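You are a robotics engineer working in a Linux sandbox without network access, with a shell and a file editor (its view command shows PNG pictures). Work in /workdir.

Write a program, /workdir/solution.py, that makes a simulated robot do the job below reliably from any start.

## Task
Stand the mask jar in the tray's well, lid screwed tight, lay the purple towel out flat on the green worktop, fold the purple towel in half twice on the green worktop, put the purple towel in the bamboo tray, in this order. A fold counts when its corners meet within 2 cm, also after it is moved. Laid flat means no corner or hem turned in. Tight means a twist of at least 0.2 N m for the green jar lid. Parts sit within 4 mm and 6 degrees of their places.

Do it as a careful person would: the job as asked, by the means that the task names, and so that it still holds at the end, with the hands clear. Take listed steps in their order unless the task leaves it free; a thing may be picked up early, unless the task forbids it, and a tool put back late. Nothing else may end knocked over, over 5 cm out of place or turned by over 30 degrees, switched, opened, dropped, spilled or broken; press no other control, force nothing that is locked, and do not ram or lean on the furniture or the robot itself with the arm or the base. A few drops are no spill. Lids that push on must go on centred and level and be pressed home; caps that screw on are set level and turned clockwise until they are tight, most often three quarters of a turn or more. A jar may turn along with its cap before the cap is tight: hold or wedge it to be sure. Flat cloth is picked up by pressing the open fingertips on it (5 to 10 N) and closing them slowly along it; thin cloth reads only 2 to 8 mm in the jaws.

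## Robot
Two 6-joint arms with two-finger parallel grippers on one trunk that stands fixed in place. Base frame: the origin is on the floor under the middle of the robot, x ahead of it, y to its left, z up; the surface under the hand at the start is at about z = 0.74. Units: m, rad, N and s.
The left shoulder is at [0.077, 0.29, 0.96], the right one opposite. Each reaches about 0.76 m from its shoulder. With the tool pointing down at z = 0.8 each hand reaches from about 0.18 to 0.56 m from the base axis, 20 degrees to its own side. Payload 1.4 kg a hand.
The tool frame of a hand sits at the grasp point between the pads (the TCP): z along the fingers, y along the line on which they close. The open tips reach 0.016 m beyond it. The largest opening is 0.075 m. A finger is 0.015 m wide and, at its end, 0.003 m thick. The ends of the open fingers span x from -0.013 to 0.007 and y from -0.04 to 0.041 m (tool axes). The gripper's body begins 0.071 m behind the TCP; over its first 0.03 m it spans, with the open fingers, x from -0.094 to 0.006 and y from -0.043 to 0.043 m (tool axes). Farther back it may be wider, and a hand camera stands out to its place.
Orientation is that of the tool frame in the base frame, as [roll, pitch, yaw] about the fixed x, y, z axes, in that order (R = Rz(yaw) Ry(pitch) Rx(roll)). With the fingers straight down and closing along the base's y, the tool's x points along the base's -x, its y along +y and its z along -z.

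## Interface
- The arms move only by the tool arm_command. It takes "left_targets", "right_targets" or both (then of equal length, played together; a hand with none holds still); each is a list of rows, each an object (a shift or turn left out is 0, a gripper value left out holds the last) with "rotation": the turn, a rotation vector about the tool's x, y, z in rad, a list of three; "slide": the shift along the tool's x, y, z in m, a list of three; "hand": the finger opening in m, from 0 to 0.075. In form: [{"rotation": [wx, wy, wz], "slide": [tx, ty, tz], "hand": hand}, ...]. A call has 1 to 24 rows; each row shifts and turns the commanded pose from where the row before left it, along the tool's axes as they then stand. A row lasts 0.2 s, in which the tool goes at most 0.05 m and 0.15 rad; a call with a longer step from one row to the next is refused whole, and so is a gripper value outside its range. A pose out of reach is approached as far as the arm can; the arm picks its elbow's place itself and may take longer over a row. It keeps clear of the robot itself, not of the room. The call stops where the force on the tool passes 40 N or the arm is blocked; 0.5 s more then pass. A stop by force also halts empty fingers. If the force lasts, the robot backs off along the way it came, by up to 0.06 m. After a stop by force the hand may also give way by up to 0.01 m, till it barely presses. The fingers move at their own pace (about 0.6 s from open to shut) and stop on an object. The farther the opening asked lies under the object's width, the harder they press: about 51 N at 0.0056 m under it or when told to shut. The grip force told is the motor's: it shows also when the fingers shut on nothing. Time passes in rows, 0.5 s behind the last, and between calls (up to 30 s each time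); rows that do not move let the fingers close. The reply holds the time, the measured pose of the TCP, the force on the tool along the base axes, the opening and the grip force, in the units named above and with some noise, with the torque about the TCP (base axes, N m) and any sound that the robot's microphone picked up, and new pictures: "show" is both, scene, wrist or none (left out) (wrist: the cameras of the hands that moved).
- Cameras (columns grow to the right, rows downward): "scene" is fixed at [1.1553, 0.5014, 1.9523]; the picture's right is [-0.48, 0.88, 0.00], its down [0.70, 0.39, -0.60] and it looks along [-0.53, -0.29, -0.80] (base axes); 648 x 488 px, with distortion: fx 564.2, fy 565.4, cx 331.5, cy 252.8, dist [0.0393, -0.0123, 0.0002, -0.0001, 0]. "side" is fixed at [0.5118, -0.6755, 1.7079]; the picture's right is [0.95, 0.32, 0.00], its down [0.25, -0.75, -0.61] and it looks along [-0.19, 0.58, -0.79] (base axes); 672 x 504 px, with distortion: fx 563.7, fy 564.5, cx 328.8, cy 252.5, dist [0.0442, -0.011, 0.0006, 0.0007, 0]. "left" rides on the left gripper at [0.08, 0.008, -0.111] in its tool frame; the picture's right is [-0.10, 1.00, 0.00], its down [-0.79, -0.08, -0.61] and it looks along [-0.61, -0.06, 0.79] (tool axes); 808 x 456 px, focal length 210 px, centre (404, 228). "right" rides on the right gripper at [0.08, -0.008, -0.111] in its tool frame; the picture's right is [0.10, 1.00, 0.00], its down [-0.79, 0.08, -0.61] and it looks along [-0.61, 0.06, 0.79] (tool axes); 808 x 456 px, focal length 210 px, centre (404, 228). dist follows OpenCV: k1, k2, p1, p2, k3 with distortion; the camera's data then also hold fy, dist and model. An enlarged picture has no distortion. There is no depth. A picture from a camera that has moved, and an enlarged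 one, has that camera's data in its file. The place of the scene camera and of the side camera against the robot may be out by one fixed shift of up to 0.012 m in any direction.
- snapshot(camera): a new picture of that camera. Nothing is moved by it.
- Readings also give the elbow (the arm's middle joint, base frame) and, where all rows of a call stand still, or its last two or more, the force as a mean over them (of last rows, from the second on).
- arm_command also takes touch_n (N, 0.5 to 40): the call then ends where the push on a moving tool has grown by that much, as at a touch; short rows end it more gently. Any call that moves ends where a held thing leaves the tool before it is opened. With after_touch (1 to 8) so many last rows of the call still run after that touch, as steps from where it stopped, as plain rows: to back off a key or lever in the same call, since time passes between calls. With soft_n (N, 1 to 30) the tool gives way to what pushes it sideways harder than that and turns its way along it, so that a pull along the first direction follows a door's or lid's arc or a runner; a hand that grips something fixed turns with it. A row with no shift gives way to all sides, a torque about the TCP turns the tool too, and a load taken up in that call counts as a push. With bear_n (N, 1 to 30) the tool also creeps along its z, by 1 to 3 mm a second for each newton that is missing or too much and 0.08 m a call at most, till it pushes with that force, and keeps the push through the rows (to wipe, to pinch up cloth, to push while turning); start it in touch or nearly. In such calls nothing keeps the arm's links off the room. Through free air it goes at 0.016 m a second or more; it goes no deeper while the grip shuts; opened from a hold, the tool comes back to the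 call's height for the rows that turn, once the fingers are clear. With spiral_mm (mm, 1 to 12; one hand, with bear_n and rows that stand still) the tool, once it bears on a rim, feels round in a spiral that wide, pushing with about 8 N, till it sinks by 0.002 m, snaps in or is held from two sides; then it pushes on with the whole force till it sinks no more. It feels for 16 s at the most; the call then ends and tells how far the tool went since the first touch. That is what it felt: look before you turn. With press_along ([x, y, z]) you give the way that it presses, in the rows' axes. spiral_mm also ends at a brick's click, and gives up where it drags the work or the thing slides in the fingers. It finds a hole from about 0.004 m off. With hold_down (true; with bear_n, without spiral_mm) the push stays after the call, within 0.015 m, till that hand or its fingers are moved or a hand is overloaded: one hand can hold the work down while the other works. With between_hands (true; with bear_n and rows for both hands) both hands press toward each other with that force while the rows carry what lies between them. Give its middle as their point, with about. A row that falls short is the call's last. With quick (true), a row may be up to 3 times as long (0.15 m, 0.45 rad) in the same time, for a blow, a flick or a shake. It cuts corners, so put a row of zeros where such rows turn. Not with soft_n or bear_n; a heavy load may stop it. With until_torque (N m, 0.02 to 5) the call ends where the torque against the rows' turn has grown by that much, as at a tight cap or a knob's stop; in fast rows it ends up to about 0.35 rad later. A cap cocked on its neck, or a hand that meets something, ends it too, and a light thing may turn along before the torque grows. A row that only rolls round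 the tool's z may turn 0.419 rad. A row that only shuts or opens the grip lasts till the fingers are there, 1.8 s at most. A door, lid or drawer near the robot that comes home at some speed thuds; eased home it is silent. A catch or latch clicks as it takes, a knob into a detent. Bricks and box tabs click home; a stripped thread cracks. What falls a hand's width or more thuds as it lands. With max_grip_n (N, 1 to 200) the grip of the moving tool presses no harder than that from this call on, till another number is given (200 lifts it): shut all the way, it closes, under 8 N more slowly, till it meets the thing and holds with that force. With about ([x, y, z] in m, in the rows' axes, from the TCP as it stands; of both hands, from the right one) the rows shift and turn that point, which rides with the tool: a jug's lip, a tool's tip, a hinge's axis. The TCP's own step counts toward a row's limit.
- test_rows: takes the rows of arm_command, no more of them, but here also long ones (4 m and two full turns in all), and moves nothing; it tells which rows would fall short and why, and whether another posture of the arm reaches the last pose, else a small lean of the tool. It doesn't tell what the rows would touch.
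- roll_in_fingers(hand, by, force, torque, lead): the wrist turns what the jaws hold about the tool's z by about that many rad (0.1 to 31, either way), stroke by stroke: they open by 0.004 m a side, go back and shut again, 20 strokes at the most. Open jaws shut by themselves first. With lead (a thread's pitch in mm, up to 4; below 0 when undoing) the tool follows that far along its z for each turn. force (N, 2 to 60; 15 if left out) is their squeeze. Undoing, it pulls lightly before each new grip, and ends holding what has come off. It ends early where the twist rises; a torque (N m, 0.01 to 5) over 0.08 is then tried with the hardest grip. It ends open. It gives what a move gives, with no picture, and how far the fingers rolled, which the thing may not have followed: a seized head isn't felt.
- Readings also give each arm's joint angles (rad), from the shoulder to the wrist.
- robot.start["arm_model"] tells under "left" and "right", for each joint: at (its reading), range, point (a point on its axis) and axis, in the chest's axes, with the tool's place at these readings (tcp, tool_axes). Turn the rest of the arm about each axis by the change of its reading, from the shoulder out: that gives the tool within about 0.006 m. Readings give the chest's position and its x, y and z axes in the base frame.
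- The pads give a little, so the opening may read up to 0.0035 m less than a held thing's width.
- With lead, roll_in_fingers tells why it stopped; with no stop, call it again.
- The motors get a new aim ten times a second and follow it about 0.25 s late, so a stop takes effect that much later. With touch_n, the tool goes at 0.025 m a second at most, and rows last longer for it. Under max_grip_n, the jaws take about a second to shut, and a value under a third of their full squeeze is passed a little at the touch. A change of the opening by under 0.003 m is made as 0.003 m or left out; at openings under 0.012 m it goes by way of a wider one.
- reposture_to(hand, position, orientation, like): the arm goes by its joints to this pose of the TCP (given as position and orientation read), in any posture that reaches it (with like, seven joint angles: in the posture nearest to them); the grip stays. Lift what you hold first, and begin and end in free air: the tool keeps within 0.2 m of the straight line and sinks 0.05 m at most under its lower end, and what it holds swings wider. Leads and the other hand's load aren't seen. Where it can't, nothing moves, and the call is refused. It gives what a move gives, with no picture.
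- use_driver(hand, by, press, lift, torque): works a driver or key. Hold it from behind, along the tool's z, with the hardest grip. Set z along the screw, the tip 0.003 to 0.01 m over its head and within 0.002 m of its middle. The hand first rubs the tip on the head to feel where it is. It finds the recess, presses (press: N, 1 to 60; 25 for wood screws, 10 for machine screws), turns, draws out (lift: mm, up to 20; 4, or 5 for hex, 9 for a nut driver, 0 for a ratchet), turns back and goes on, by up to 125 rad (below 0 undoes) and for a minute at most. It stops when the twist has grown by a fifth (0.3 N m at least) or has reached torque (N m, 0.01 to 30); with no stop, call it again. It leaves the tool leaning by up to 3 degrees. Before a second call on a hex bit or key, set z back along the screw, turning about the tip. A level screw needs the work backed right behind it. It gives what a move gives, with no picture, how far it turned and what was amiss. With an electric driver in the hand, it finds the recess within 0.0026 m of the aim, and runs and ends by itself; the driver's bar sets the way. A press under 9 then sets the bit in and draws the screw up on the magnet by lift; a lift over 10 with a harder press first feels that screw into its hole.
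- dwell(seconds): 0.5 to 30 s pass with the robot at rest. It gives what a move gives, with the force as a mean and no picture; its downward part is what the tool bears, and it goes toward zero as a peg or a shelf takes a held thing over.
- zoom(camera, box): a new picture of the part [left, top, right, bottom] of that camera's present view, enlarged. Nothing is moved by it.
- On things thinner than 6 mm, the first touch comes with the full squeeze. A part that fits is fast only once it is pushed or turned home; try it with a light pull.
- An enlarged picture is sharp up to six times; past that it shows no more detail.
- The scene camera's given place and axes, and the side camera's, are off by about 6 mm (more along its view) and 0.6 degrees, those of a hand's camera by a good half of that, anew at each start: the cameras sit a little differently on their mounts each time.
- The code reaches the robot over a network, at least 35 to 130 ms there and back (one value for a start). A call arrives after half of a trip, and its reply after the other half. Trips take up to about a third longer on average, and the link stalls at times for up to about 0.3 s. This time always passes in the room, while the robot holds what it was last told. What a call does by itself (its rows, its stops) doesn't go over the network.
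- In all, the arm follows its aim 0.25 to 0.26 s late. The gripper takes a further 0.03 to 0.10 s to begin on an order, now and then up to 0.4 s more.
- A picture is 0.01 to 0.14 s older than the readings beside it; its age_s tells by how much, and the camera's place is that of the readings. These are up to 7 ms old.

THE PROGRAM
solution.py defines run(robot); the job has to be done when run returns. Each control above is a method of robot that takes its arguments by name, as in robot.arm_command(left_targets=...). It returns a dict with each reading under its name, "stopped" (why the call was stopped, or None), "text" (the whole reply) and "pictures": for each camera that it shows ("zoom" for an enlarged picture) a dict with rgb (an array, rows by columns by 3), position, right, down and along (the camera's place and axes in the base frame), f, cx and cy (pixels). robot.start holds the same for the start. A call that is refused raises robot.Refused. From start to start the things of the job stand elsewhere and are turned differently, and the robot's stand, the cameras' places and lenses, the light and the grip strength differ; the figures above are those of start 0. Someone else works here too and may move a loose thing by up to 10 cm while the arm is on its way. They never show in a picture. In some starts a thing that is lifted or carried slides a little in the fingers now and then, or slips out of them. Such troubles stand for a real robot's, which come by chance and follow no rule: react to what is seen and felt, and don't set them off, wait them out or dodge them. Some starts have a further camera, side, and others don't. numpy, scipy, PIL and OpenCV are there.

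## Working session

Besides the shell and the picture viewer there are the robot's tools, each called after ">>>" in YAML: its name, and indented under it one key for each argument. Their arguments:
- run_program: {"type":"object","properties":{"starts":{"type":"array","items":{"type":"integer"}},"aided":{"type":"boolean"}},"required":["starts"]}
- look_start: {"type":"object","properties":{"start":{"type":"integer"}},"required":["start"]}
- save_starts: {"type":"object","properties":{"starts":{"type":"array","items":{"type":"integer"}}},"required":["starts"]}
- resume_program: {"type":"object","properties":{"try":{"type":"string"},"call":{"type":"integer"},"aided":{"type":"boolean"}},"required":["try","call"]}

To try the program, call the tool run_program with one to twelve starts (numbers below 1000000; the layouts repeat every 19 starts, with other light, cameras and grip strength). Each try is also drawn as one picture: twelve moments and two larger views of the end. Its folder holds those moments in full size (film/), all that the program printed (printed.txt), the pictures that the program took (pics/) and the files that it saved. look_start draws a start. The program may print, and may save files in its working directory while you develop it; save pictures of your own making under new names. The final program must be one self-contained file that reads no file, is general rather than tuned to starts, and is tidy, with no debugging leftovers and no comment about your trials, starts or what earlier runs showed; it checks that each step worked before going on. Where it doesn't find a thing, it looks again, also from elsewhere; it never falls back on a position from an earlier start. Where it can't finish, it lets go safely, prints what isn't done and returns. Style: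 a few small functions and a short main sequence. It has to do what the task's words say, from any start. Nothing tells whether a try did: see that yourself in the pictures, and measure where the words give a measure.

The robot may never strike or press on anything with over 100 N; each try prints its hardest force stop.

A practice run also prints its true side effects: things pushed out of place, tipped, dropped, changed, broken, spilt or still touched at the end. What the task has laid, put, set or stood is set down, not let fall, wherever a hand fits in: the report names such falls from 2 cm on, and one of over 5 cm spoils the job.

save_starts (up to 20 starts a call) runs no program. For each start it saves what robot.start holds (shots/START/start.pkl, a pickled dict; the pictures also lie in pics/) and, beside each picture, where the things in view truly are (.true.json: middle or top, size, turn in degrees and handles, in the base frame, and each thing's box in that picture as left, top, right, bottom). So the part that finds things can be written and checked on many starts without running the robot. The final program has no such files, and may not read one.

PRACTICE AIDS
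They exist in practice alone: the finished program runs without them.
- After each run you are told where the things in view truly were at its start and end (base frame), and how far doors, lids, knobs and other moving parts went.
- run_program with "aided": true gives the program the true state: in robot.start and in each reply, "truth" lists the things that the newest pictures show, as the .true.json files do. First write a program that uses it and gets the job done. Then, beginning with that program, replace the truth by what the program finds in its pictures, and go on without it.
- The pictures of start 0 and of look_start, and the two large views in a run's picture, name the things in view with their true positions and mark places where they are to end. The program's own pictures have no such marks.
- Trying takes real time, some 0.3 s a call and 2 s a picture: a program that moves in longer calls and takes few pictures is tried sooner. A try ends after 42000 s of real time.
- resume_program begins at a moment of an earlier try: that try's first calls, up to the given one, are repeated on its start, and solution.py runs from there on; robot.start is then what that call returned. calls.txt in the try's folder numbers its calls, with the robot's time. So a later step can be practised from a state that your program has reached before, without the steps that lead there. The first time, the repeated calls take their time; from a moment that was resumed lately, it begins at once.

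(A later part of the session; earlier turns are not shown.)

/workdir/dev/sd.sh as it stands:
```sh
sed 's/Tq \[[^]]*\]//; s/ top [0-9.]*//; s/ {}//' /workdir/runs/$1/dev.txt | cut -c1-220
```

>>> resume_program:
  try: "055_start29"
  call: 125
  aided: true

```text
start 29: the program ran to its end; ended at 330 s after 60 calls; force stops 0; side effects: none; picture: runs/058_start29/film.png
truly, at the start (base frame, m): mask jar middle [0.444, 0.243, 0.764], turned 123.0 degrees; green jar lid middle [0.353, 0.292, 0.747], turned 148.0 degrees; purple towel middle [0.441, 0.039, 0.766], its own corners [[0.352, 0.016, 0.743], [0.477, -0.083, 0.743], [0.558, 0.067, 0.755], [0.346, 0.032, 0.777]], 25% lying open; green worktop top [0.535, -0.012, 0.74], turned -90.0 degrees; tray top [0.401, -0.348, 0.745], turned -90.0 degrees; compact lid middle [0.405, 0.57, 0.814], turned to -0.0 degrees (shut 0.0, open 115.0); blush compact middle [0.405, 0.57, 0.805], turned -90.0 degrees; tester wipe middle [0.504, 0.517, 0.804], its own corners [[0.473, 0.55, 0.803], [0.475, 0.49, 0.803], [0.535, 0.484, 0.803], [0.533, 0.544, 0.803]], 100% lying open; stray mascara middle [0.495, 0.63, 0.86], turned 0.0 degrees; tester brush middle [0.438, 0.687, 0.808], turned 86.0 degrees; bamboo tray middle [0.437, -0.348, 0.753], turned -90.0 degrees; tester brush middle [0.438, 0.727, 0.808], turned 86.0 degrees; glass cloth middle [0.638, 0.588, 0.803], its own corners [[0.559, 0.66, 0.804], [0.567, 0.512, 0.803], [0.714, 0.517, 0.803], [0.706, 0.665, 0.803]], 100% lying open
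truly, at the end (base frame, m): mask jar middle [0.569, -0.348, 0.769], turned -6.0 degrees; green jar lid middle [0.569, -0.348, 0.791], turned 156.0 degrees; purple towel middle [0.381, 0.059, 0.745], its own corners [[0.214, -0.101, 0.743], [0.479, -0.162, 0.745], [0.557, 0.218, 0.761], [0.316, 0.093, 0.749]], 79% lying open; green worktop top [0.535, -0.012, 0.74], turned -90.0 degrees; tray top [0.401, -0.348, 0.745], turned -90.0 degrees; compact lid middle [0.405, 0.57, 0.814], turned to -0.0 degrees (shut 0.0, open 115.0); blush compact middle [0.405, 0.57, 0.805], turned -90.0 degrees; bamboo tray middle [0.437, -0.348, 0.753], turned -90.0 degrees; tester wipe middle [0.504, 0.517, 0.804], its own corners [[0.473, 0.55, 0.803], [0.475, 0.49, 0.803], [0.535, 0.484, 0.803], [0.533, 0.544, 0.803]], 100% lying open; pink scent flask middle [0.375, -0.633, 0.774], turned -85.0 degrees; stray mascara middle [0.495, 0.63, 0.86], turned 0.0 degrees; tester brush middle [0.438, 0.687, 0.808], turned 86.0 degrees; purple scent flask middle [0.391, -0.703, 0.774], turned -87.0 degrees; atomiser pump middle [0.525, -0.653, 0.782], turned -90.0 degrees; tester brush middle [0.438, 0.727, 0.808], turned 86.0 degrees; atomiser pump middle [0.525, -0.703, 0.782], turned -90.0 degrees
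truly, parts that move: compact lid turns from 0 (shut) to 115 (open) degrees: -0 at the start, -0 to -0 on the way, -0 at the end
```

```bash
cd /workdir/dev && sh sd.sh 058_start29; ls ../runs/058_start29/*.png | xargs -n1 basename | tr '\n' ' '
```

```text
from /workdir/runs/055_start29/state_125.pkl
128 shape 0.24 [[362 18 3] [487 -81 3] [568 70 15] [356 34 37]] open 0.25
131 pinch l [457 38 38] [0.06 0.03 -0.62] Fz 14.0 gap 14.3
136 shape 0.28 [[333 -19 3] [480 -88 3] [521 79 4] [298 3 30]] open 0.3
136 grip [497.1  49.4] -0.51
139 pinch l [500 39 21] [0.2 -0.14 -0.51] Fz 10.3 gap 7.3
143 shape 0.49 [[333 -20 3] [491 -85 3] [491 277 32] [422 83 25]] open 0.47
143 grip [474.1 -45.1] -0.15
146 pinch r [476 -44 19] [0.12 0.01 -0.17] Fz 9.9 gap 4.4
148 stretch 0.26 -0.004968 0.0062 0.0044
149 stretch 0.28 -0.003554 0.0062 0.0044
150 stretch 0.30 -0.002087 0.0062 0.0044
151 stretch 0.32 -0.00086 0.0062 0.0044
152 stretch 0.34 0.008136 0.0062 0.0044
153 stretch 0.36 0.01986 0.0064 0.0044
155 shot [[188 -147 61] [243 -151 274] [260 181 298] [167 41 213]] open 0.2
157 shot [[295 -160 3] [556 -159 7] [575 179 25] [398 49 12]] open 0.71
162 shape 0.82 [[290 -169 3] [563 -203 5] [579 219 10] [398 38 11]] open 0.81
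162 grip [334.4  95.1] -0.05984
165 pinch l [335 96 20] [0.0 0.0 -0.06] Fz 8.3 gap 6.6
169 shape 0.65 [[223 -53 3] [480 -137 5] [584 220 11] [357 135 18]] open 0.75
169 grip [263.6 -29.7] -0.04748
173 pinch r [266 -25 18] [0.01 0.03 -0.07] Fz 5.4 gap 4.4
175 stretch 0.26 0.03721 0.0064 0.0044
177 shot [[582 -110 276] [670 -147 132] [696 111 72] [636 66 310]] open 0.16
180 shot [[261 -110 38] [498 -165 5] [559 217 23] [342 70 26]] open 0.69
185 shape 0.79 [[224 -100 3] [490 -160 5] [566 221 21] [326 95 9]] open 0.79
wall 420.92759895324707
film.png o128.png o136.png o143.png o162.png o169.png o185.png s155.png s157.png s177.png s180.png 
```

```bash
cd /workdir/dev; wc -l parts/*.py harness.py; cat parts/a_motion.py
```

```text
  293 parts/a_motion.py
  327 parts/b_vision.py
  120 parts/c_things.py
  347 parts/d_jar.py
  138 parts/e_towel.py
    4 parts/z_trace.py
  235 harness.py
 1464 total
"""Close the mask jar and stand it in the tray's well; spread the towel, fold it twice and lay it in the tray."""
from functools import cached_property

import cv2
import numpy as np
from scipy import ndimage
from scipy.optimize import least_squares
from scipy.spatial.transform import Rotation

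TOP = 0.74                      # height of the worktop
BAR = 0.15                      # how far forward the robot's own frame reaches
TIP = 0.016                     # how far the fingertips reach beyond the TCP
OPEN = 0.075
JOINTS = [0, 1, 3, 4, 5, 6]     # the readings that belong to real joints
STRAIGHTEST = 0.55              # the least elbow reading that is used
UP = np.array([0.0, 0.0, 1.0])
CAMERA = np.array([0.08, 0.0, -0.111])      # in the tool's axes, like the corners of the gripper's body and of the camera
HAND = np.array([[x, side * y, z] for x, y, z in ((-0.096, 0.05, -0.07), (-0.096, 0.05, -0.11), (0.1, 0.03, -0.098), (0.1, 0.03, -0.13))
                 for side in (-1, 1)])


class Failed(Exception):
    """A step could not be done."""


# ---------------------------------------------------------------- geometry

def turn(vector):
    return cv2.Rodrigues(np.asarray(vector, float))[0]


def turn_between(first, second):
    return Rotation.from_matrix(second @ first.T).as_rotvec()


def facing(yaw=0.0, pitch=0.0, roll=0.0):
    """Fingers down, the camera looking toward yaw; pitch swings the fingertips that way."""
    return turn([0, 0, yaw]) @ turn([0, -pitch, 0]) @ turn([roll, 0, 0]) @ np.diag([-1.0, 1.0, -1.0])


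def at(point, height):
    """The place that lies by height over the worktop at a point of it."""
    return np.array([point[0], point[1], TOP + height])


def norm(vector):
    return np.linalg.norm(vector, axis=-1)


def unit(vector):
    return vector / np.maximum(norm(vector), 1e-9)[..., None]


def heading(vector):
    return np.arctan2(vector[1], vector[0])


def toward(angle):
    return np.array([np.cos(angle), np.sin(angle)])


def wrap(angle):
    return (angle + np.pi) % (2 * np.pi) - np.pi


def shifted(pose, shift):
    return pose[0] + shift, pose[1]


def backed_off(pose, by):
    return shifted(pose, -by * pose[1][:, 2])


def raised(pose, height):
    return shifted(pose, max(0, TOP + height - pose[0][2]) * UP)


def in_front(pose):
    """The pose, moved out to where the hand can turn clear of the robot's frame."""
    return shifted(pose, [max(0, BAR + 0.12 - pose[0][0]), 0, 0])


def square_up(matrix):
    u, _, v = np.linalg.svd(matrix)
    return u @ v


# ---------------------------------------------------------------- arms

class Arm:
    """One arm's kinematics, with the errors of its readings: joint zeros, base place and tilt, camera mount."""

    def __init__(self, side, start):
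        model = start["arm_model"][side]
        chest = np.array(start["chest position"])
        self.side, self.sign = side, 1 if side == "left" else -1
        self.zero = np.array(model["at"])[JOINTS]
        self.limits = np.array(model["range"])[JOINTS]
        self.points = np.array(model["point"])[JOINTS] + chest
        self.axes = unit(np.array(model["axis"])[JOINTS])
        self.tool = np.array(model["tcp"]) + chest, square_up(np.array(model["tool_axes"]).T)
        self.errors = np.zeros(17)
        self.read(start)
        self.aim, self.lost, self.load = self.measured, False, None

    def read(self, reply):
        self.reply = reply
        self.joints = np.array(reply[self.side + "_joint angles"])[JOINTS]
        self.measured = (np.array(reply[self.side + "_position"]),
                         Rotation.from_euler("xyz", reply[self.side + "_orientation"]).as_matrix())
        self.gap = reply[self.side + "_finger_gap"]

    def chain(self, joints):
        axes, shift, points, ways = np.eye(3), np.zeros(3), [], []
        for point, axis, angle in zip(self.points, self.axes, joints - self.zero):
            points.append(axes @ point + shift)
            ways.append(axes @ axis)
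            step = turn(axis * angle)
            shift, axes = shift + axes @ (point - step @ point), axes @ step
        return axes @ self.tool[0] + shift, axes @ self.tool[1], np.array(points), np.array(ways)

    def corrected(self, joints, place, axes, errors, mount=False):
        """Where a frame that rides on the hand truly is, given where it was read."""
        read, true = self.chain(joints), self.chain(joints + errors[:6])
        place, axes = read[1].T @ (place - read[0]), read[1].T @ axes
        if mount:
            place, axes = place + errors[11:14], turn(errors[14:17]) @ axes
        tilt = turn([*errors[9:11], 0])
        place = true[0] + true[1] @ place - self.points[0]
        return self.points[0] + errors[6:9] + tilt @ place, tilt @ true[1] @ axes

    @property
    def pose(self):
        return self.corrected(self.joints, *self.measured, self.errors)

    def solve(self, place, axes):
        """The joint readings at which the tool truly has this pose, or None where it is out of reach."""
        tilt = turn([*self.errors[9:11], 0])
        place, axes = self.points[0] + tilt.T @ (place - self.points[0] - self.errors[6:9]), tilt.T @ axes
        wrist = place - 0.044 * axes[:, 0] - 0.186 * axes[:, 2] - self.points[0]
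        swing = heading(wrist)
        x, y, z = (turn([0, 0, -swing]) @ axes).T
        joints = np.array([-self.sign * swing, 0.5, 1.5, 1.0 - np.arctan2(z[0], -z[2]),
                           np.pi / 2 - self.sign * np.arcsin(z[1]), self.sign * np.arctan2(-x[1], y[1])])
        for _ in range(30):
            now, now_axes, points, ways = self.chain(joints)
            miss = np.r_[place - now, turn_between(now_axes, axes)]
            if norm(miss) < 1e-5:
                joints = joints - self.errors[:6]
                inside = (joints > self.limits[:, 0] + 0.04) & (joints < self.limits[:, 1] - 0.04)
                return joints if inside.all() and joints[2] > STRAIGHTEST else None
            slope = np.c_[np.cross(ways, now - points), ways].T
            step = np.linalg.solve(slope.T @ slope + 1e-6 * np.eye(6), slope.T @ miss)
            joints = joints + step * min(1.0, 0.4 / abs(step).max())
        return None

    def reaches(self, *poses):
        return all(self.solve(*pose) is not None for pose in poses)

    def lean(self, place, axes):
        """The axes with the fingertips swung outward no more than it takes to reach the place."""
        across = np.cross(unit((place - self.points[0]) * [1, 1, 0]), UP)
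        for angle in np.arange(0, 1.5, 0.04):
            if self.reaches((place, turn(angle * across) @ axes)):
                return turn(angle * across) @ axes
        raise Failed(f"the {self.side} hand can't reach {np.round(place, 2)}")

    def rows_to(self, poses):
        """The rows that lead the commanded pose through these true poses, and the pose at which they leave it."""
        rows, aim = [], self.aim
        for place, axes in poses:
            goal = self.chain(self.solve(place, self.lean(place, axes)))[:2]
            rows.append({"slide": (aim[1].T @ (goal[0] - aim[0])).tolist(),
                         "rotation": (aim[1].T @ turn_between(aim[1], goal[1])).tolist()})
            aim = goal
        return rows, aim

    @property
    def aimed(self):
        return self.corrected(self.joints, *self.aim, self.errors)

    def give(self, place, force):
        """How far below a surface the soft arm has to be aimed to press on it with this force."""
        return force * norm(np.array(place[:2]) - self.points[1, :2]) ** 2 / 60


def blend(first, second, share):
    return first[0] + share * (second[0] - first[0]), turn(share * turn_between(first[1], second[1])) @ first[1]


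def fill_in(paths, step):
    """The arms' paths with poses put between, so that they keep pace and no row is longer than step."""
    poses, last = {arm: [] for arm in paths}, {arm: arm.aimed for arm in paths}
    for goals in zip(*paths.values()):
        goals = dict(zip(paths, goals))
        count = max(max(norm(goal[0] - last[arm][0]), norm(turn_between(last[arm][1], goal[1])) * 0.27) / step
                    for arm, goal in goals.items())
        count = int(np.ceil(count - 0.01))
        for arm, goal in goals.items():
            poses[arm] += [blend(last[arm], goal, (i + 1) / count) for i in range(count)]
        last = goals
    return poses


class Body:
    """The robot, moved in true poses."""

    def __init__(self, robot):
        self.robot = robot
        self.left, self.right = self.arms = Arm("left", robot.start), Arm("right", robot.start)
        self.reply = robot.start

    def other(self, arm):
        return self.right if arm is self.left else self.left

    def take(self, reply):
        self.reply = reply
        for arm in self.arms:
            arm.read(reply)
        return reply

    def send(self, rows, **options):
        """Plays rows for one or both arms; gives why they were cut short, or None."""
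        for first in range(0, max(map(len, rows.values())), 24):
            targets = {arm.side + "_targets": part[first:first + 24] for arm, part in rows.items()}
            reply = self.take(self.robot.arm_command(**targets, **options))
            if reply["stopped"] or "approached as far as" in reply["text"]:
                for arm in rows:
                    arm.aim, arm.lost = arm.measured, True
                return reply["stopped"] or "out of reach"
        return None

    def move(self, paths, step=0.035, hand=None, rest=1, **options):
        """Takes the arms through their poses together. hand: an opening, or those at the start and the end."""
        for _ in range(6):
            plans = {arm: arm.rows_to(poses) for arm, poses in fill_in(paths, step).items()}
            if all(norm(row["slide"]) < 0.049 and norm(row["rotation"]) < 0.148 for rows, _ in plans.values() for row in rows):
                break
            step *= 0.8
        else:
            raise Failed("no smooth path was found")
        for arm, (rows, aim) in plans.items():
            arm.aim = aim
            if hand is not None:
                for row, opening in zip(rows, np.linspace(*np.broadcast_to(hand, 2), len(rows) + 1)[1:]):
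                    row["hand"] = float(opening)
        return self.send({arm: rows + [{}] * rest for arm, (rows, _) in plans.items()}, **options)

    def go(self, arm, *poses, **options):
        return self.move({arm: poses}, **options)

    def grip(self, arms, opening, force=200):
        return self.send({arm: [{"hand": opening}] for arm in arms}, max_grip_n=force)

    def settle(self, arm, *poses):
        """Goes through the poses, each time making up for how far the soft arm stayed off the one before."""
        for place, axes in poses:
            aimed, now = arm.aimed, arm.pose
            if self.go(arm, (place + aimed[0] - now[0], aimed[1] @ now[1].T @ axes), step=0.02, rest=2):
                raise Failed(f"the {arm.side} hand met something")

    def travel(self, goals, height=0.14, **options):
        """Takes the hands up to a height, across, and down to their goals."""
        for arm in goals:
            if arm.lost:
                self.go(arm, raised(arm.aimed, height))
                self.renew_aim(arm)
        ways = {arm: [raised(arm.aimed, 0.07), in_front(raised(arm.aimed, height)), in_front(raised(goal, height)),
                      raised(goal, 0.07), goal] for arm, goal in goals.items()}
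        if self.move(ways, **options):
            raise Failed("a hand was stopped on its way")

    def renew_aim(self, arm):
        """After a stop the commanded pose isn't known exactly: this sets it anew."""
        angles = Rotation.from_matrix(arm.aim[1]).as_euler("xyz")
        try:
            self.take(self.robot.reposture_to(hand=arm.side, position=arm.aim[0].tolist(), orientation=angles.tolist(),
                                              like=self.reply[arm.side + "_joint angles"]))
            arm.lost = False
        except self.robot.Refused:
            arm.aim = arm.measured

    def fits(self, arm, *poses):
        """Whether the arm reaches the poses with its hand clear of the furniture and of the robot itself."""
        x, y, height = np.concatenate([place + HAND @ axes.T - TOP * UP for place, axes in poses]).T
        beyond = np.maximum(y - self.worktop.left, self.worktop.right - y)
        if ((x > self.worktop.far - 0.01) | (height < 0.012) | (beyond > 0) & (height < 0.09)
                | (beyond > 0.12) & (height < 0.2)).any() or not arm.reaches(*poses):
            return False
        if x.min() > BAR + 0.03:
            return True
        rows = arm.rows_to([in_front(poses[0]), *poses])[0]
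        return "short" not in self.robot.test_rows(**{arm.side + "_targets": rows})["text"]
```

```bash
cd /workdir/dev; cat parts/b_vision.py parts/e_towel.py; cat exp51.py
```

```text
# ---------------------------------------------------------------- pictures

HAND_OUTLINE = np.array([[-0.34, -0.21], [0.36, -0.21], [0.93, 0.36], [0.7, 0.9], [0.5, 1.2], [-0.5, 1.2],
                         [-0.75, 0.8], [-0.96, 0.34]])       # where a hand's camera sees its own gripper
GREY = np.array([-0.21, -0.14])                              # the tint of white, grey and black things


def chroma(rgb, blur=0.8):
    """Log ratios of green to red and to blue: they hardly change with shade."""
    logs = np.log(cv2.GaussianBlur(rgb.astype(np.float32), (0, 0), blur) + 8)
    return logs[..., 1:2] - logs[..., 0::2]


class View:
    """A picture of a hand's camera, with that camera's true pose."""

    def __init__(self, picture, arm):
        self.rgb, self.arm, self.joints = picture["rgb"], arm, arm.joints
        self.focal, self.centre = picture["f"], np.array([picture["cx"], picture["cy"]]) - 0.5
        self.given = (np.array(picture["position"], float),
                      square_up(np.c_[picture["right"], picture["down"], picture["along"]]))
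        self.place, self.axes = self.posed(arm.errors)

    def posed(self, errors):
        return self.arm.corrected(self.joints, *self.given, errors, mount=True)

    @cached_property
    def tint(self):
        """Chroma against the worktop's."""
        return chroma(self.rgb) - self.arm.colour

    def pixels(self, points):
        seen = (np.asarray(points, float) - self.place) @ self.axes
        return self.centre + self.focal * seen[..., :2] / np.maximum(seen[..., 2:], 1e-3)

    def rays(self, pixels):
        flat = (np.asarray(pixels, float) - self.centre) / self.focal
        return np.concatenate([flat, np.ones_like(flat[..., :1])], -1) @ self.axes.T

    def ground(self, pixels, height=0.0):
        rays = self.rays(pixels)
        return self.place[:2] + rays[..., :2] * (TOP + height - self.place[2]) / rays[..., 2:]

    def beside_hand(self):
        mask = np.ones(self.rgb.shape[:2], np.uint8)
        cv2.fillPoly(mask, [np.round(self.centre + self.focal * HAND_OUTLINE).astype(np.int32)], 0)
        return mask

    @cached_property
    def clear(self):
        """Where the picture shows something other than the black parts of the robot."""
        dark = cv2.GaussianBlur(self.rgb, (0, 0), 1).max(2) < 95
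        dark &= norm(self.tint - GREY) < 0.25
        dark = cv2.morphologyEx(dark.astype(np.uint8), cv2.MORPH_OPEN, np.ones((3, 3)))
        return cv2.dilate(dark, np.ones((5, 5))) == 0


def sample(image, pixels, outside=0.0):
    return ndimage.map_coordinates(image.astype(np.float32), [pixels[..., 1], pixels[..., 0]], order=1, cval=outside)


class Grid:
    """A map of the worktop's plane as an array: rows along x, columns along y."""

    def __init__(self, low=(0.05, -0.65), high=(1.0, 0.7), cell=0.002):
        self.low, self.cell = np.array(low), cell
        self.shape = tuple(np.ceil((np.array(high) - low) / cell).astype(int))
        self.points = self.place(np.moveaxis(np.indices(self.shape), 0, -1))

    def place(self, index):
        return self.low + self.cell * np.asarray(index)

    def index(self, place):
        return (np.asarray(place)[..., :2] - self.low) / self.cell

    def read(self, image, places):
        return sample(image, self.index(places)[..., ::-1])

    def warp(self, view, image, height=0.0):
        pixels = view.pixels(np.dstack([self.points, np.full(self.shape, TOP + height)])).astype(np.float32)
        return cv2.remap(image.astype(np.float32), pixels, None, cv2.INTER_LINEAR)

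    def share(self, views, test, height=0.0):
        """For each cell, the share of the views that see it in which it passes the test, and their number."""
        passed, seen = np.zeros(self.shape), np.zeros(self.shape)
        for view in views:
            passed += self.warp(view, test(view) & view.clear, height)
            seen += self.warp(view, view.clear, height)
        return passed / np.maximum(seen, 0.5), seen


def worktop_colour(views):
    """The commonest chroma of what lies in front of the robot."""
    points = Grid((0.3, -0.15), (0.7, 0.38), 0.01).points.reshape(-1, 2)
    colours = []
    for view in views:
        pixels = view.pixels(np.c_[points, np.full(len(points), TOP)])
        pixels = pixels[(sample(view.beside_hand(), pixels) > 0.9) & (sample(view.rgb[..., 1], pixels) > 70)]
        colours.append(chroma(view.rgb)[tuple(pixels.astype(int).T[::-1])])
    colours = np.concatenate(colours)
    return np.median(colours[norm(colours - np.median(colours, axis=0)) < 0.08], axis=0)


def is_worktop(view):
    return norm(view.tint) < 0.09


def largest(mask):
    labels, count = ndimage.label(mask)
    return labels == 1 + np.argmax(np.bincount(labels.ravel())[1:]) if count else mask


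def steepest(image, points, normals, reach, width=2.0):
    """Along each normal, where the image rises most: that pixel, the rise, and the values before and after it."""
    steps = np.arange(-reach - width, reach + width + 0.01, 0.5)
    values = sample(image, points[:, None] + normals[:, None] * steps[:, None], np.nan)
    span = int(4 * width)
    rise = np.nan_to_num(values[:, span:] - values[:, :-span], nan=-1e3)
    best, rows = rise.argmax(1), np.arange(len(points))
    near = np.clip(best[:, None] + np.arange(-4, 5), 0, rise.shape[1] - 1)
    weight = np.maximum(rise[rows[:, None], near] - 0.6 * rise[rows, best, None], 1e-9)
    offset = -reach + 0.5 * (weight * near).sum(1) / weight.sum(1)
    inside = (best > 0) & (best < rise.shape[1] - 1) & (rise.min(1) > -1e3)
    return points + normals * offset[:, None], np.where(inside, rise[rows, best], 0.0)


def pixel_normals(view, points, along, across):
    """The pixels of points on a line, and unit normals to it in the picture on the side of across."""
    pixels = view.pixels(points)
    normals = unit(view.pixels(points + 1e-3 * along) - pixels)[:, ::-1] * [1, -1]
    side = np.sign(((view.pixels(points + 1e-3 * across) - pixels) * normals).sum(1))
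    return pixels, normals * side[:, None]


# ---------------------------------------------------------------- calibration

SURVEY = [((0.28, 0.28, 0.98), (0.0, 0.0, 0.0)), ((0.38, 0.15, 0.96), (-0.4, 0.0, 0.0)),
          ((0.46, 0.24, 0.92), (-0.9, 0.0, 0.0)), ((0.47, 0.32, 0.97), (-0.1, 0.2, 0.0)),
          ((0.38, 0.33, 0.95), (0.7, 0.0, 0.0)), ((0.36, 0.22, 0.93), (0.3, 0.35, 0.2)),
          ((0.30, 0.16, 0.93), (-0.1, 0.0, -0.25)), ((0.36, 0.25, 1.0), (-0.3, 0.0, 0.0))]
REST = (0.28, 0.41, 0.99), (-0.25, 0.0, 0.0)
FINGERTIPS = np.array([[0.0042, -0.0395, 0.016], [0.0045, 0.0391, 0.016]])   # as the camera sees the open fingers' ends
ERROR_SIZES = np.r_[[0.007] * 3, [0.05] * 3, [0.015] * 3, [0.01] * 2, [0.005] * 3, [0.005] * 3]
PLAY = np.r_[[0.0015] * 3, [0.0004] * 3]


class Worktop:
    """The worktop's rectangle: its turn, and how far its near, far, right and left edges lie from the origin."""

    def __init__(self, numbers):
        self.numbers = np.array(numbers, float)
        self.near, self.far, self.right, self.left = numbers[1:]
        self.axes = turn([0, 0, numbers[0]])

    def edge(self, which, shares):
        """Points along one edge, its direction, and the way inward."""
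        across, along = (0, 1) if which < 2 else (1, 0)
        low, high = self.numbers[1 + 2 * along:3 + 2 * along]
        points = (self.numbers[1 + which] * self.axes[:, across] + TOP * UP
                  + np.outer(low + shares * (high - low), self.axes[:, along]))
        return points, self.axes[:, along], self.axes[:, across] * (-1) ** which

    def room(self, places):
        """How far places lie inside the edges."""
        local = np.asarray(places)[..., :2] @ self.axes[:2, :2]
        return np.minimum(local - [self.near, self.right], [self.far, self.left] - local).min(-1)


def rough_worktop(views):
    grid = Grid(cell=0.004)
    green = grid.share(views, is_worktop)[0] > 0.4
    green = largest(ndimage.binary_opening(green, iterations=2))
    if green.sum() * grid.cell ** 2 < 0.2:
        raise Failed("the green worktop was not found")
    places = grid.points[green]
    angle = (np.radians(cv2.minAreaRect(places.astype(np.float32))[2]) + np.pi / 4) % (np.pi / 2) - np.pi / 4
    local = places @ turn([0, 0, angle])[:2, :2]
    return Worktop(np.r_[angle, np.percentile(local, [0.1, 99.9], axis=0).T.ravel()])


def worktop_edges(views, worktop, reach):
    """Rows of view, edge and the ray in the camera's axes, for the points at which the views show an edge."""
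    found = []
    for number, view in enumerate(views):
        green = cv2.GaussianBlur(view.rgb.astype(np.float32) @ np.float32([-0.6, 1, -0.4]), (0, 0), 0.7)
        clear, plain = view.clear & (view.beside_hand() > 0), is_worktop(view)
        for which in range(4):
            points, along, inward = worktop.edge(which, np.linspace(0.03, 0.97, 50))
            pixels, normals = pixel_normals(view, points, along, inward)
            pixels, rise = steepest(green, pixels, normals, reach)
            good = (rise > 10) & (sample(plain, pixels + 4 * normals) > 0.9) & (sample(clear, pixels - 3 * normals) > 0.9)
            rays = view.rays(pixels[good]) @ view.axes
            found.append(np.c_[np.tile([number, which], (len(rays), 1)), rays])
    return np.concatenate(found)


def shared_features(views):
    """Rows of two views and the rays, in their cameras' axes, to a feature that both show."""
    sift, matcher = cv2.SIFT_create(700, contrastThreshold=0.015, enable_precise_upscale=True), cv2.BFMatcher()
    marks, rays, found = [], [], []
    for view in views:
        mask = view.beside_hand() & view.clear
        keys, mark = sift.detectAndCompute(cv2.cvtColor(view.rgb, cv2.COLOR_RGB2GRAY), mask)
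        marks.append(mark)
        rays.append(view.rays(np.reshape([key.pt for key in keys], (-1, 2))) @ view.axes)
    for i in range(len(views)):
        for j in range(i):
            if min(len(rays[i]), len(rays[j])) > 10:
                pairs = sorted((a.distance / (b.distance + 1e-6), a.queryIdx, a.trainIdx)
                               for a, b in matcher.knnMatch(marks[i], marks[j], k=2))
                found += [np.r_[i, j, rays[i][a], rays[j][b]] for ratio, a, b in pairs[:80] if ratio < 0.72]
    return np.array(found)


def seen_fingertips(views):
    """The rays, in the camera's axes, to the ends of the open fingers, which stay put while all else moves."""
    image = np.median([view.rgb[185:245, 320:490].max(2) for view in views], axis=0).astype(np.float32)
    image = cv2.resize(image, None, fx=4, fy=4, interpolation=cv2.INTER_CUBIC)
    dark = image < (np.percentile(image, 3) + np.median(image)) / 2
    tips = []
    for first in (0, 340):
        rows, columns = np.nonzero(largest(dark[:, first:first + 340]))
        end = rows < rows.min() + 8
        tips.append([320 + (first + columns[end].mean() - 1.5) / 4, 185 + (rows.min() - 2) / 4])
    return (np.array(tips) - views[0].centre) / views[0].focal


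def calibrate(arms, views):
    """Fits the arms' errors, so that all views agree on their features and on a level, square worktop."""
    pairs = shared_features(views)
    first, second = pairs[:, :2].astype(int).T
    owner = [arms.index(view.arm) for view in views]
    tips = [seen_fingertips([view for view in views if view.arm is arm]) for arm in arms]
    sizes = np.r_[ERROR_SIZES, ERROR_SIZES, np.ones(5), np.tile(PLAY, len(views))]
    focal, edges = views[0].focal, np.zeros((0, 5))

    def cameras(x):
        poses = [view.posed(x[17 * k:17 * k + 17]) for view, k in zip(views, owner)]
        return np.array([pose[0] for pose in poses]), np.array([pose[1] for pose in poses])

    def tip_misses(x):
        misses = []
        for k, arm in enumerate(arms):
            view, errors = views[owner.index(k)], x[17 * k:17 * k + 17]
            tool, camera = arm.corrected(view.joints, *arm.chain(view.joints)[:2], errors), view.posed(errors)
            seen = (tool[0] + FINGERTIPS @ tool[1].T - camera[0]) @ camera[1]
            misses.append((seen[:, :2] / seen[:, 2:] - tips[k]).ravel() * focal)
        return np.concatenate(misses)

    def misses(x, places, axes):
        play = x[39:].reshape(-1, 6)
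        places, axes = places + play[:, 3:], Rotation.from_rotvec(play[:, :3]).as_matrix() @ axes
        a, b = np.einsum("nij,nj->ni", axes[first], pairs[:, 2:5]), np.einsum("nij,nj->ni", axes[second], pairs[:, 5:])
        base = places[first] - places[second]
        across_a, across_b = np.cross(base, a), np.cross(base, b)
        features = (across_a * b).sum(1) / np.hypot(norm(across_a), norm(across_b) + 1e-9)
        number, which = edges[:, :2].astype(int).T
        lines = [Worktop(x[34:39]).edge(k, np.zeros(1)) for k in range(4)]
        point, along = np.array([line[0][0] for line in lines]), np.array([line[1] for line in lines])
        plane = np.einsum("nji,nj->ni", axes[number], np.cross(point[which] - places[number], along[which]))
        return focal * np.r_[features, (plane * edges[:, 2:]).sum(1) / norm(plane[:, :2])]

    def adjust(x, scales):
        for scale in scales:
            posed, nudges = cameras(x), 1e-6 * np.eye(len(x))
            now, tip = misses(x, *posed), tip_misses(x)
            slope = np.stack([misses(x + d, *(cameras(x + d) if k < 34 else posed)) - now
                              for k, d in enumerate(nudges)], 1) / 1e-6
            tip_slope = np.stack([tip_misses(x + d) - tip if k < 34 else 0 * tip for k, d in enumerate(nudges)], 1) / 1e-6
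            weight = 0.5 * scale ** 2 / (scale ** 2 + now ** 2) ** 2
            tip_weight = 4 / (1 + (tip / 10) ** 2)
            prior = np.where(sizes < 1, sizes ** -2, 0)
            x = x - np.linalg.solve((slope.T * weight) @ slope + (tip_slope.T * tip_weight) @ tip_slope + np.diag(prior + 10),
                                    slope.T @ (weight * now) + tip_slope.T @ (tip_weight * tip) + prior * x)
        for k, arm in enumerate(arms):
            arm.errors = x[17 * k:17 * k + 17]
        for view, play in zip(views, x[39:].reshape(-1, 6)):
            place, axes = view.posed(view.arm.errors)
            view.place, view.axes = place + play[3:], turn(play[:3]) @ axes
        return x, now

    x, _ = adjust(np.zeros(len(sizes)), (25, 15, 8, 4, 2, 1, 1))
    x[34:39] = rough_worktop(views).numbers
    for reach, scales in ((14, (6, 3, 2)), (5, (1.5, 1, 0.7, 0.7))):
        edges = worktop_edges(views, Worktop(x[34:39]), reach)
        x, left = adjust(x, scales)
    if (abs(left[:len(pairs)]) < 1).sum() < 200 or (abs(left[len(pairs):]) < 1).sum() < 150:
        raise Failed("the hands' cameras could not be calibrated")
    return Worktop(x[34:39])


def station(arm, numbers):
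    """The pose that is given for the left hand, mirrored for the right one."""
    (x, y, z), (yaw, pitch, roll) = numbers
    return np.array([x, arm.sign * y, z]), facing(arm.sign * yaw, pitch, arm.sign * roll)


def scan(body, stations=(SURVEY[1], SURVEY[3], REST)):
    """Looks round with both hands, which end at rest; keeps the views."""
    body.views = []
    for one in stations:
        body.travel({arm: station(arm, one) for arm in body.arms}, rest=2, hand=OPEN, show="wrist")
        body.views += [View(body.reply["pictures"][arm.side], arm) for arm in body.arms]
    return body.views


def survey(body):
    """The first look round, by which the hands are calibrated."""
    views = scan(body, SURVEY + [REST])
    for arm in body.arms:
        arm.colour = worktop_colour([view for view in views if view.arm is arm])
    body.worktop = calibrate(body.arms, views)
    return views


def look(body, arm, points=None):
    """A new view of a hand's camera; with points, enlarged to the part that holds them."""
    if points is None:
        return View(body.robot.snapshot(camera=arm.side)["pictures"][arm.side], arm)
    whole = look(body, arm)
    pixels, size = whole.pixels(points), np.array(whole.rgb.shape[1::-1])
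    half = np.clip((np.ptp(pixels, axis=0) / size).max(), 1 / 6, 1) * size / 2
    middle = np.clip((pixels.min(0) + pixels.max(0)) / 2, half, size - half)
    box = [int(round(edge)) for edge in (*(middle - half), *(middle + half))]
    return View(body.robot.zoom(camera=arm.side, box=box)["pictures"]["zoom"], arm)


# ---------------------------------------------------------------- seeing and pinching the towel

LENGTH, WIDTH = 0.435, 0.275
LAYER = 0.003                   # how much higher the pressed fingertips stay for each layer of cloth


class Shape:
    """The part of the worktop that the towel covers, as some views show it."""

    def __init__(self, body, views, height=0.004):
        grid = Grid(cell=0.0015)
        towel = sum(grid.warp(view, is_towel(view) & view.clear, height) for view in views)
        bare = sum(grid.warp(view, is_worktop(view) | is_tray(view), height) for view in views)
        mask = (towel > 0.5) & (towel > 2.5 * bare - 0.5) & (body.worktop.room(grid.points) > 0.006)
        self.grid, self.mask = grid, largest(ndimage.binary_opening(mask))
        self.points = grid.points[self.mask]
        self.area = len(self.points) * grid.cell ** 2
        if self.area < 0.002:
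            raise Failed("the towel was not found")

    def tip(self, way, near=None):
        """The point that lies farthest along a way; with near, of the points close to that one."""
        points = self.points if near is None else self.points[norm(self.points - near) < 0.06]
        if len(points) < 50:
            raise Failed("the towel isn't where it was seen")
        reach = points @ toward(way)
        return points[reach > reach.max() - 0.001].mean(0)

    def wedge(self, tip):
        """The way from a tip into the cloth, and half the angle that the cloth fills there."""
        points = self.points[norm(self.points - tip) < 0.05]
        return heading(points.mean(0) - tip), len(points) * (self.grid.cell / 0.05) ** 2


def holds_cloth(arm):
    return arm.gap > 0.0015


def reaching(body, arm, point, yaw, roll=0.0, slack=0.0):
    """The most upright axes, within slack of a yaw, with which the hand can work at a point of the worktop."""
    tries = [(abs(pitch) + 0.8 * abs(swing), pitch, yaw + swing) for pitch in np.arange(-0.6, 0.81, 0.1)
             for swing in np.arange(-slack, slack + 0.01, 0.15)]
    for _, pitch, yaw in sorted(tries):
        axes = facing(yaw, pitch, roll)
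        if body.fits(arm, *((at(point + by * toward(outward(arm, point)), height), axes) for by, height in ((0.01, 0.05), (0, 0.018)))):
            return axes
    raise Failed(f"the {arm.side} hand can't reach the towel there")


def fingertips(point, height, axes):
    """The tool's pose at which the middle between the fingertips lies at this height over a point."""
    return at(point, height) - TIP * axes[:, 2], axes


def pinch(body, spots, opening, force, layers=1):
    """Presses the open fingertips on the cloth at each hand's point and axes, and shuts them along it."""
    height = 0.002 + LAYER * layers
    body.travel({arm: fingertips(point, height + 0.025, axes) for arm, (point, axes) in spots.items()}, 0.1, hand=opening, rest=0)
    body.move({arm: [fingertips(point, height + 0.012, axes), fingertips(point, height - arm.give(point, force), axes)]
               for arm, (point, axes) in spots.items()}, step=0.015)
    body.grip(spots, 0, 30)
    trace("pinch", *spots)
    if not all(map(holds_cloth, spots)):
        raise Failed("the fingers missed the towel")


def lead(body, paths, **options):
    """Moves hands that hold the towel through their points, heights and axes."""
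    stopped = body.move({arm: [fingertips(*one) for one in path] for arm, path in paths.items()}, **{"step": 0.025, **options})
    if stopped or not ("hand" in options or all(map(holds_cloth, paths))):
        raise Failed("the towel was lost on the way")


# ---------------------------------------------------------------- spreading the towel

def grip_point(shape, arm, side):
    """Where, and with which yaw, a hand pinches the tip on its own side of the far (1) or near (-1) edge."""
    tip = shape.tip(np.arctan2(arm.sign, side))
    inward, half = shape.wedge(tip)
    swing = arm.sign * side * min(half, 0.9)
    return tip + 0.037 * toward(inward + 0.44 * swing), wrap(inward + swing + arm.sign * np.pi / 2)


def draw_in(body, shape, shift):
    """Drags the whole heap by a shift."""
    point = shape.points.mean(0)
    arm = min(body.arms, key=lambda arm: norm(point - arm.points[0, :2]))
    axes = reaching(body, arm, point, outward(arm, point), slack=0.6)
    pinch(body, {arm: (point, axes)}, OPEN, 10, layers=3)
    lead(body, {arm: [(point, 0.025, axes), (point + shift, 0.025, axes)]})
    body.grip([arm], OPEN)


def stretch(body, x, y, height):
    """Moves the hands apart till the edge between them is taut; gives how far apart they are then."""
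    for apart in np.arange(0.26, LENGTH, 0.02):
        lead(body, {arm: [([x, y + arm.sign * apart / 2], height, facing())] for arm in body.arms}, rest=2)
        lag = sum(arm.sign * (arm.aimed[0] - arm.pose[0])[1] for arm in body.arms)
        trace("stretch", apart, lag, body.left.gap, body.right.gap)
        if lag > 0.018:
            return apart - lag + 0.008
    return apart


def lay_out(body, side):
    """Lets the towel hang from both hands, and lays it down so that their edge is its far (1) or near (-1) one."""
    near, y = max(0.275, body.worktop.near + 0.03), max(0.0, body.worktop.left - 0.43)
    start = near if side > 0 else near + WIDTH
    lead(body, {arm: [(arm.aimed[0][:2], 0.06, arm.aimed[1]), ([0.42, y + arm.sign * 0.13], 0.2, facing())] for arm in body.arms})
    apart = stretch(body, 0.4, y, 0.29)
    places = {arm: np.array([start, y + arm.sign * apart / 2]) for arm in body.arms}
    for steps in (((-0.06, 0.29),), ((0.02, 0.25), (0.08, 0.205), (0.22, 0.045), (0.26, 0.02))):
        lead(body, {arm: [(place + [side * by, 0], height, facing()) for by, height in steps] for arm, place in places.items()}, rest=3)
        trace("shot")
    places = {arm: place + [side * 0.26, 0] for arm, place in places.items()}
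    lead(body, {arm: [(place, 0.005 - arm.give(place, 3), facing())] for arm, place in places.items()}, step=0.01)
    lead(body, {arm: [(place + [0, arm.sign * 0.028], 0.005 - arm.give(place, 3), facing())] for arm, place in places.items()},
         step=0.005, hand=(0.004, 0.06))


def shake_out(body, shape, side):
    """Takes the towel by both ends of its far (1) or near (-1) edge and lays it out."""
    left, right = body.arms
    (point, yaw), other = grip_point(shape, left, side), grip_point(shape, right, side)[0]
    axes = reaching(body, left, point, yaw, slack=1.2)
    trace("grip", point, yaw)
    pinch(body, {left: (point, axes)}, 0.045, 8)
    if point[1] - other[1] < 0.3:
        lead(body, {left: [(point, 0.03, axes), ([min(point[0], other[0]), other[1] + 0.32], 0.03, facing())]})
        body.travel({right: station(right, SURVEY[1])}, rest=2)
        shape = Shape(body, [look(body, right)])
        trace("shape", shape, [look(body, right)])
    point, yaw = grip_point(shape, right, side)
    trace("grip", point, yaw)
    pinch(body, {right: (point, reaching(body, right, point, yaw, slack=1.2))}, 0.045, 8)
    lay_out(body, side)
def see(b):
    s=Shape(b,scan(b));trace('shape',s,b.views);return s
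def run(robot):
    t=time.time();b=begin(robot);b.tight=False
    try:
        if robot.start['t']==0: persist(b,jar_step,put_back,9)
        s=see(b)
        over=max(norm(grip_point(s,a,1)[0]-a.points[0,:2]) for a in b.arms)-.54
        if over>0: draw_in(b,s,np.array([-over-.04,0]));s=see(b)
        shake_out(b,s,1);s=see(b)
        shake_out(b,s,-1);s=see(b)
    except Failed as e: print(e);say('FAILED',e)
    save_state(b);say('wall',time.time()-t)
```

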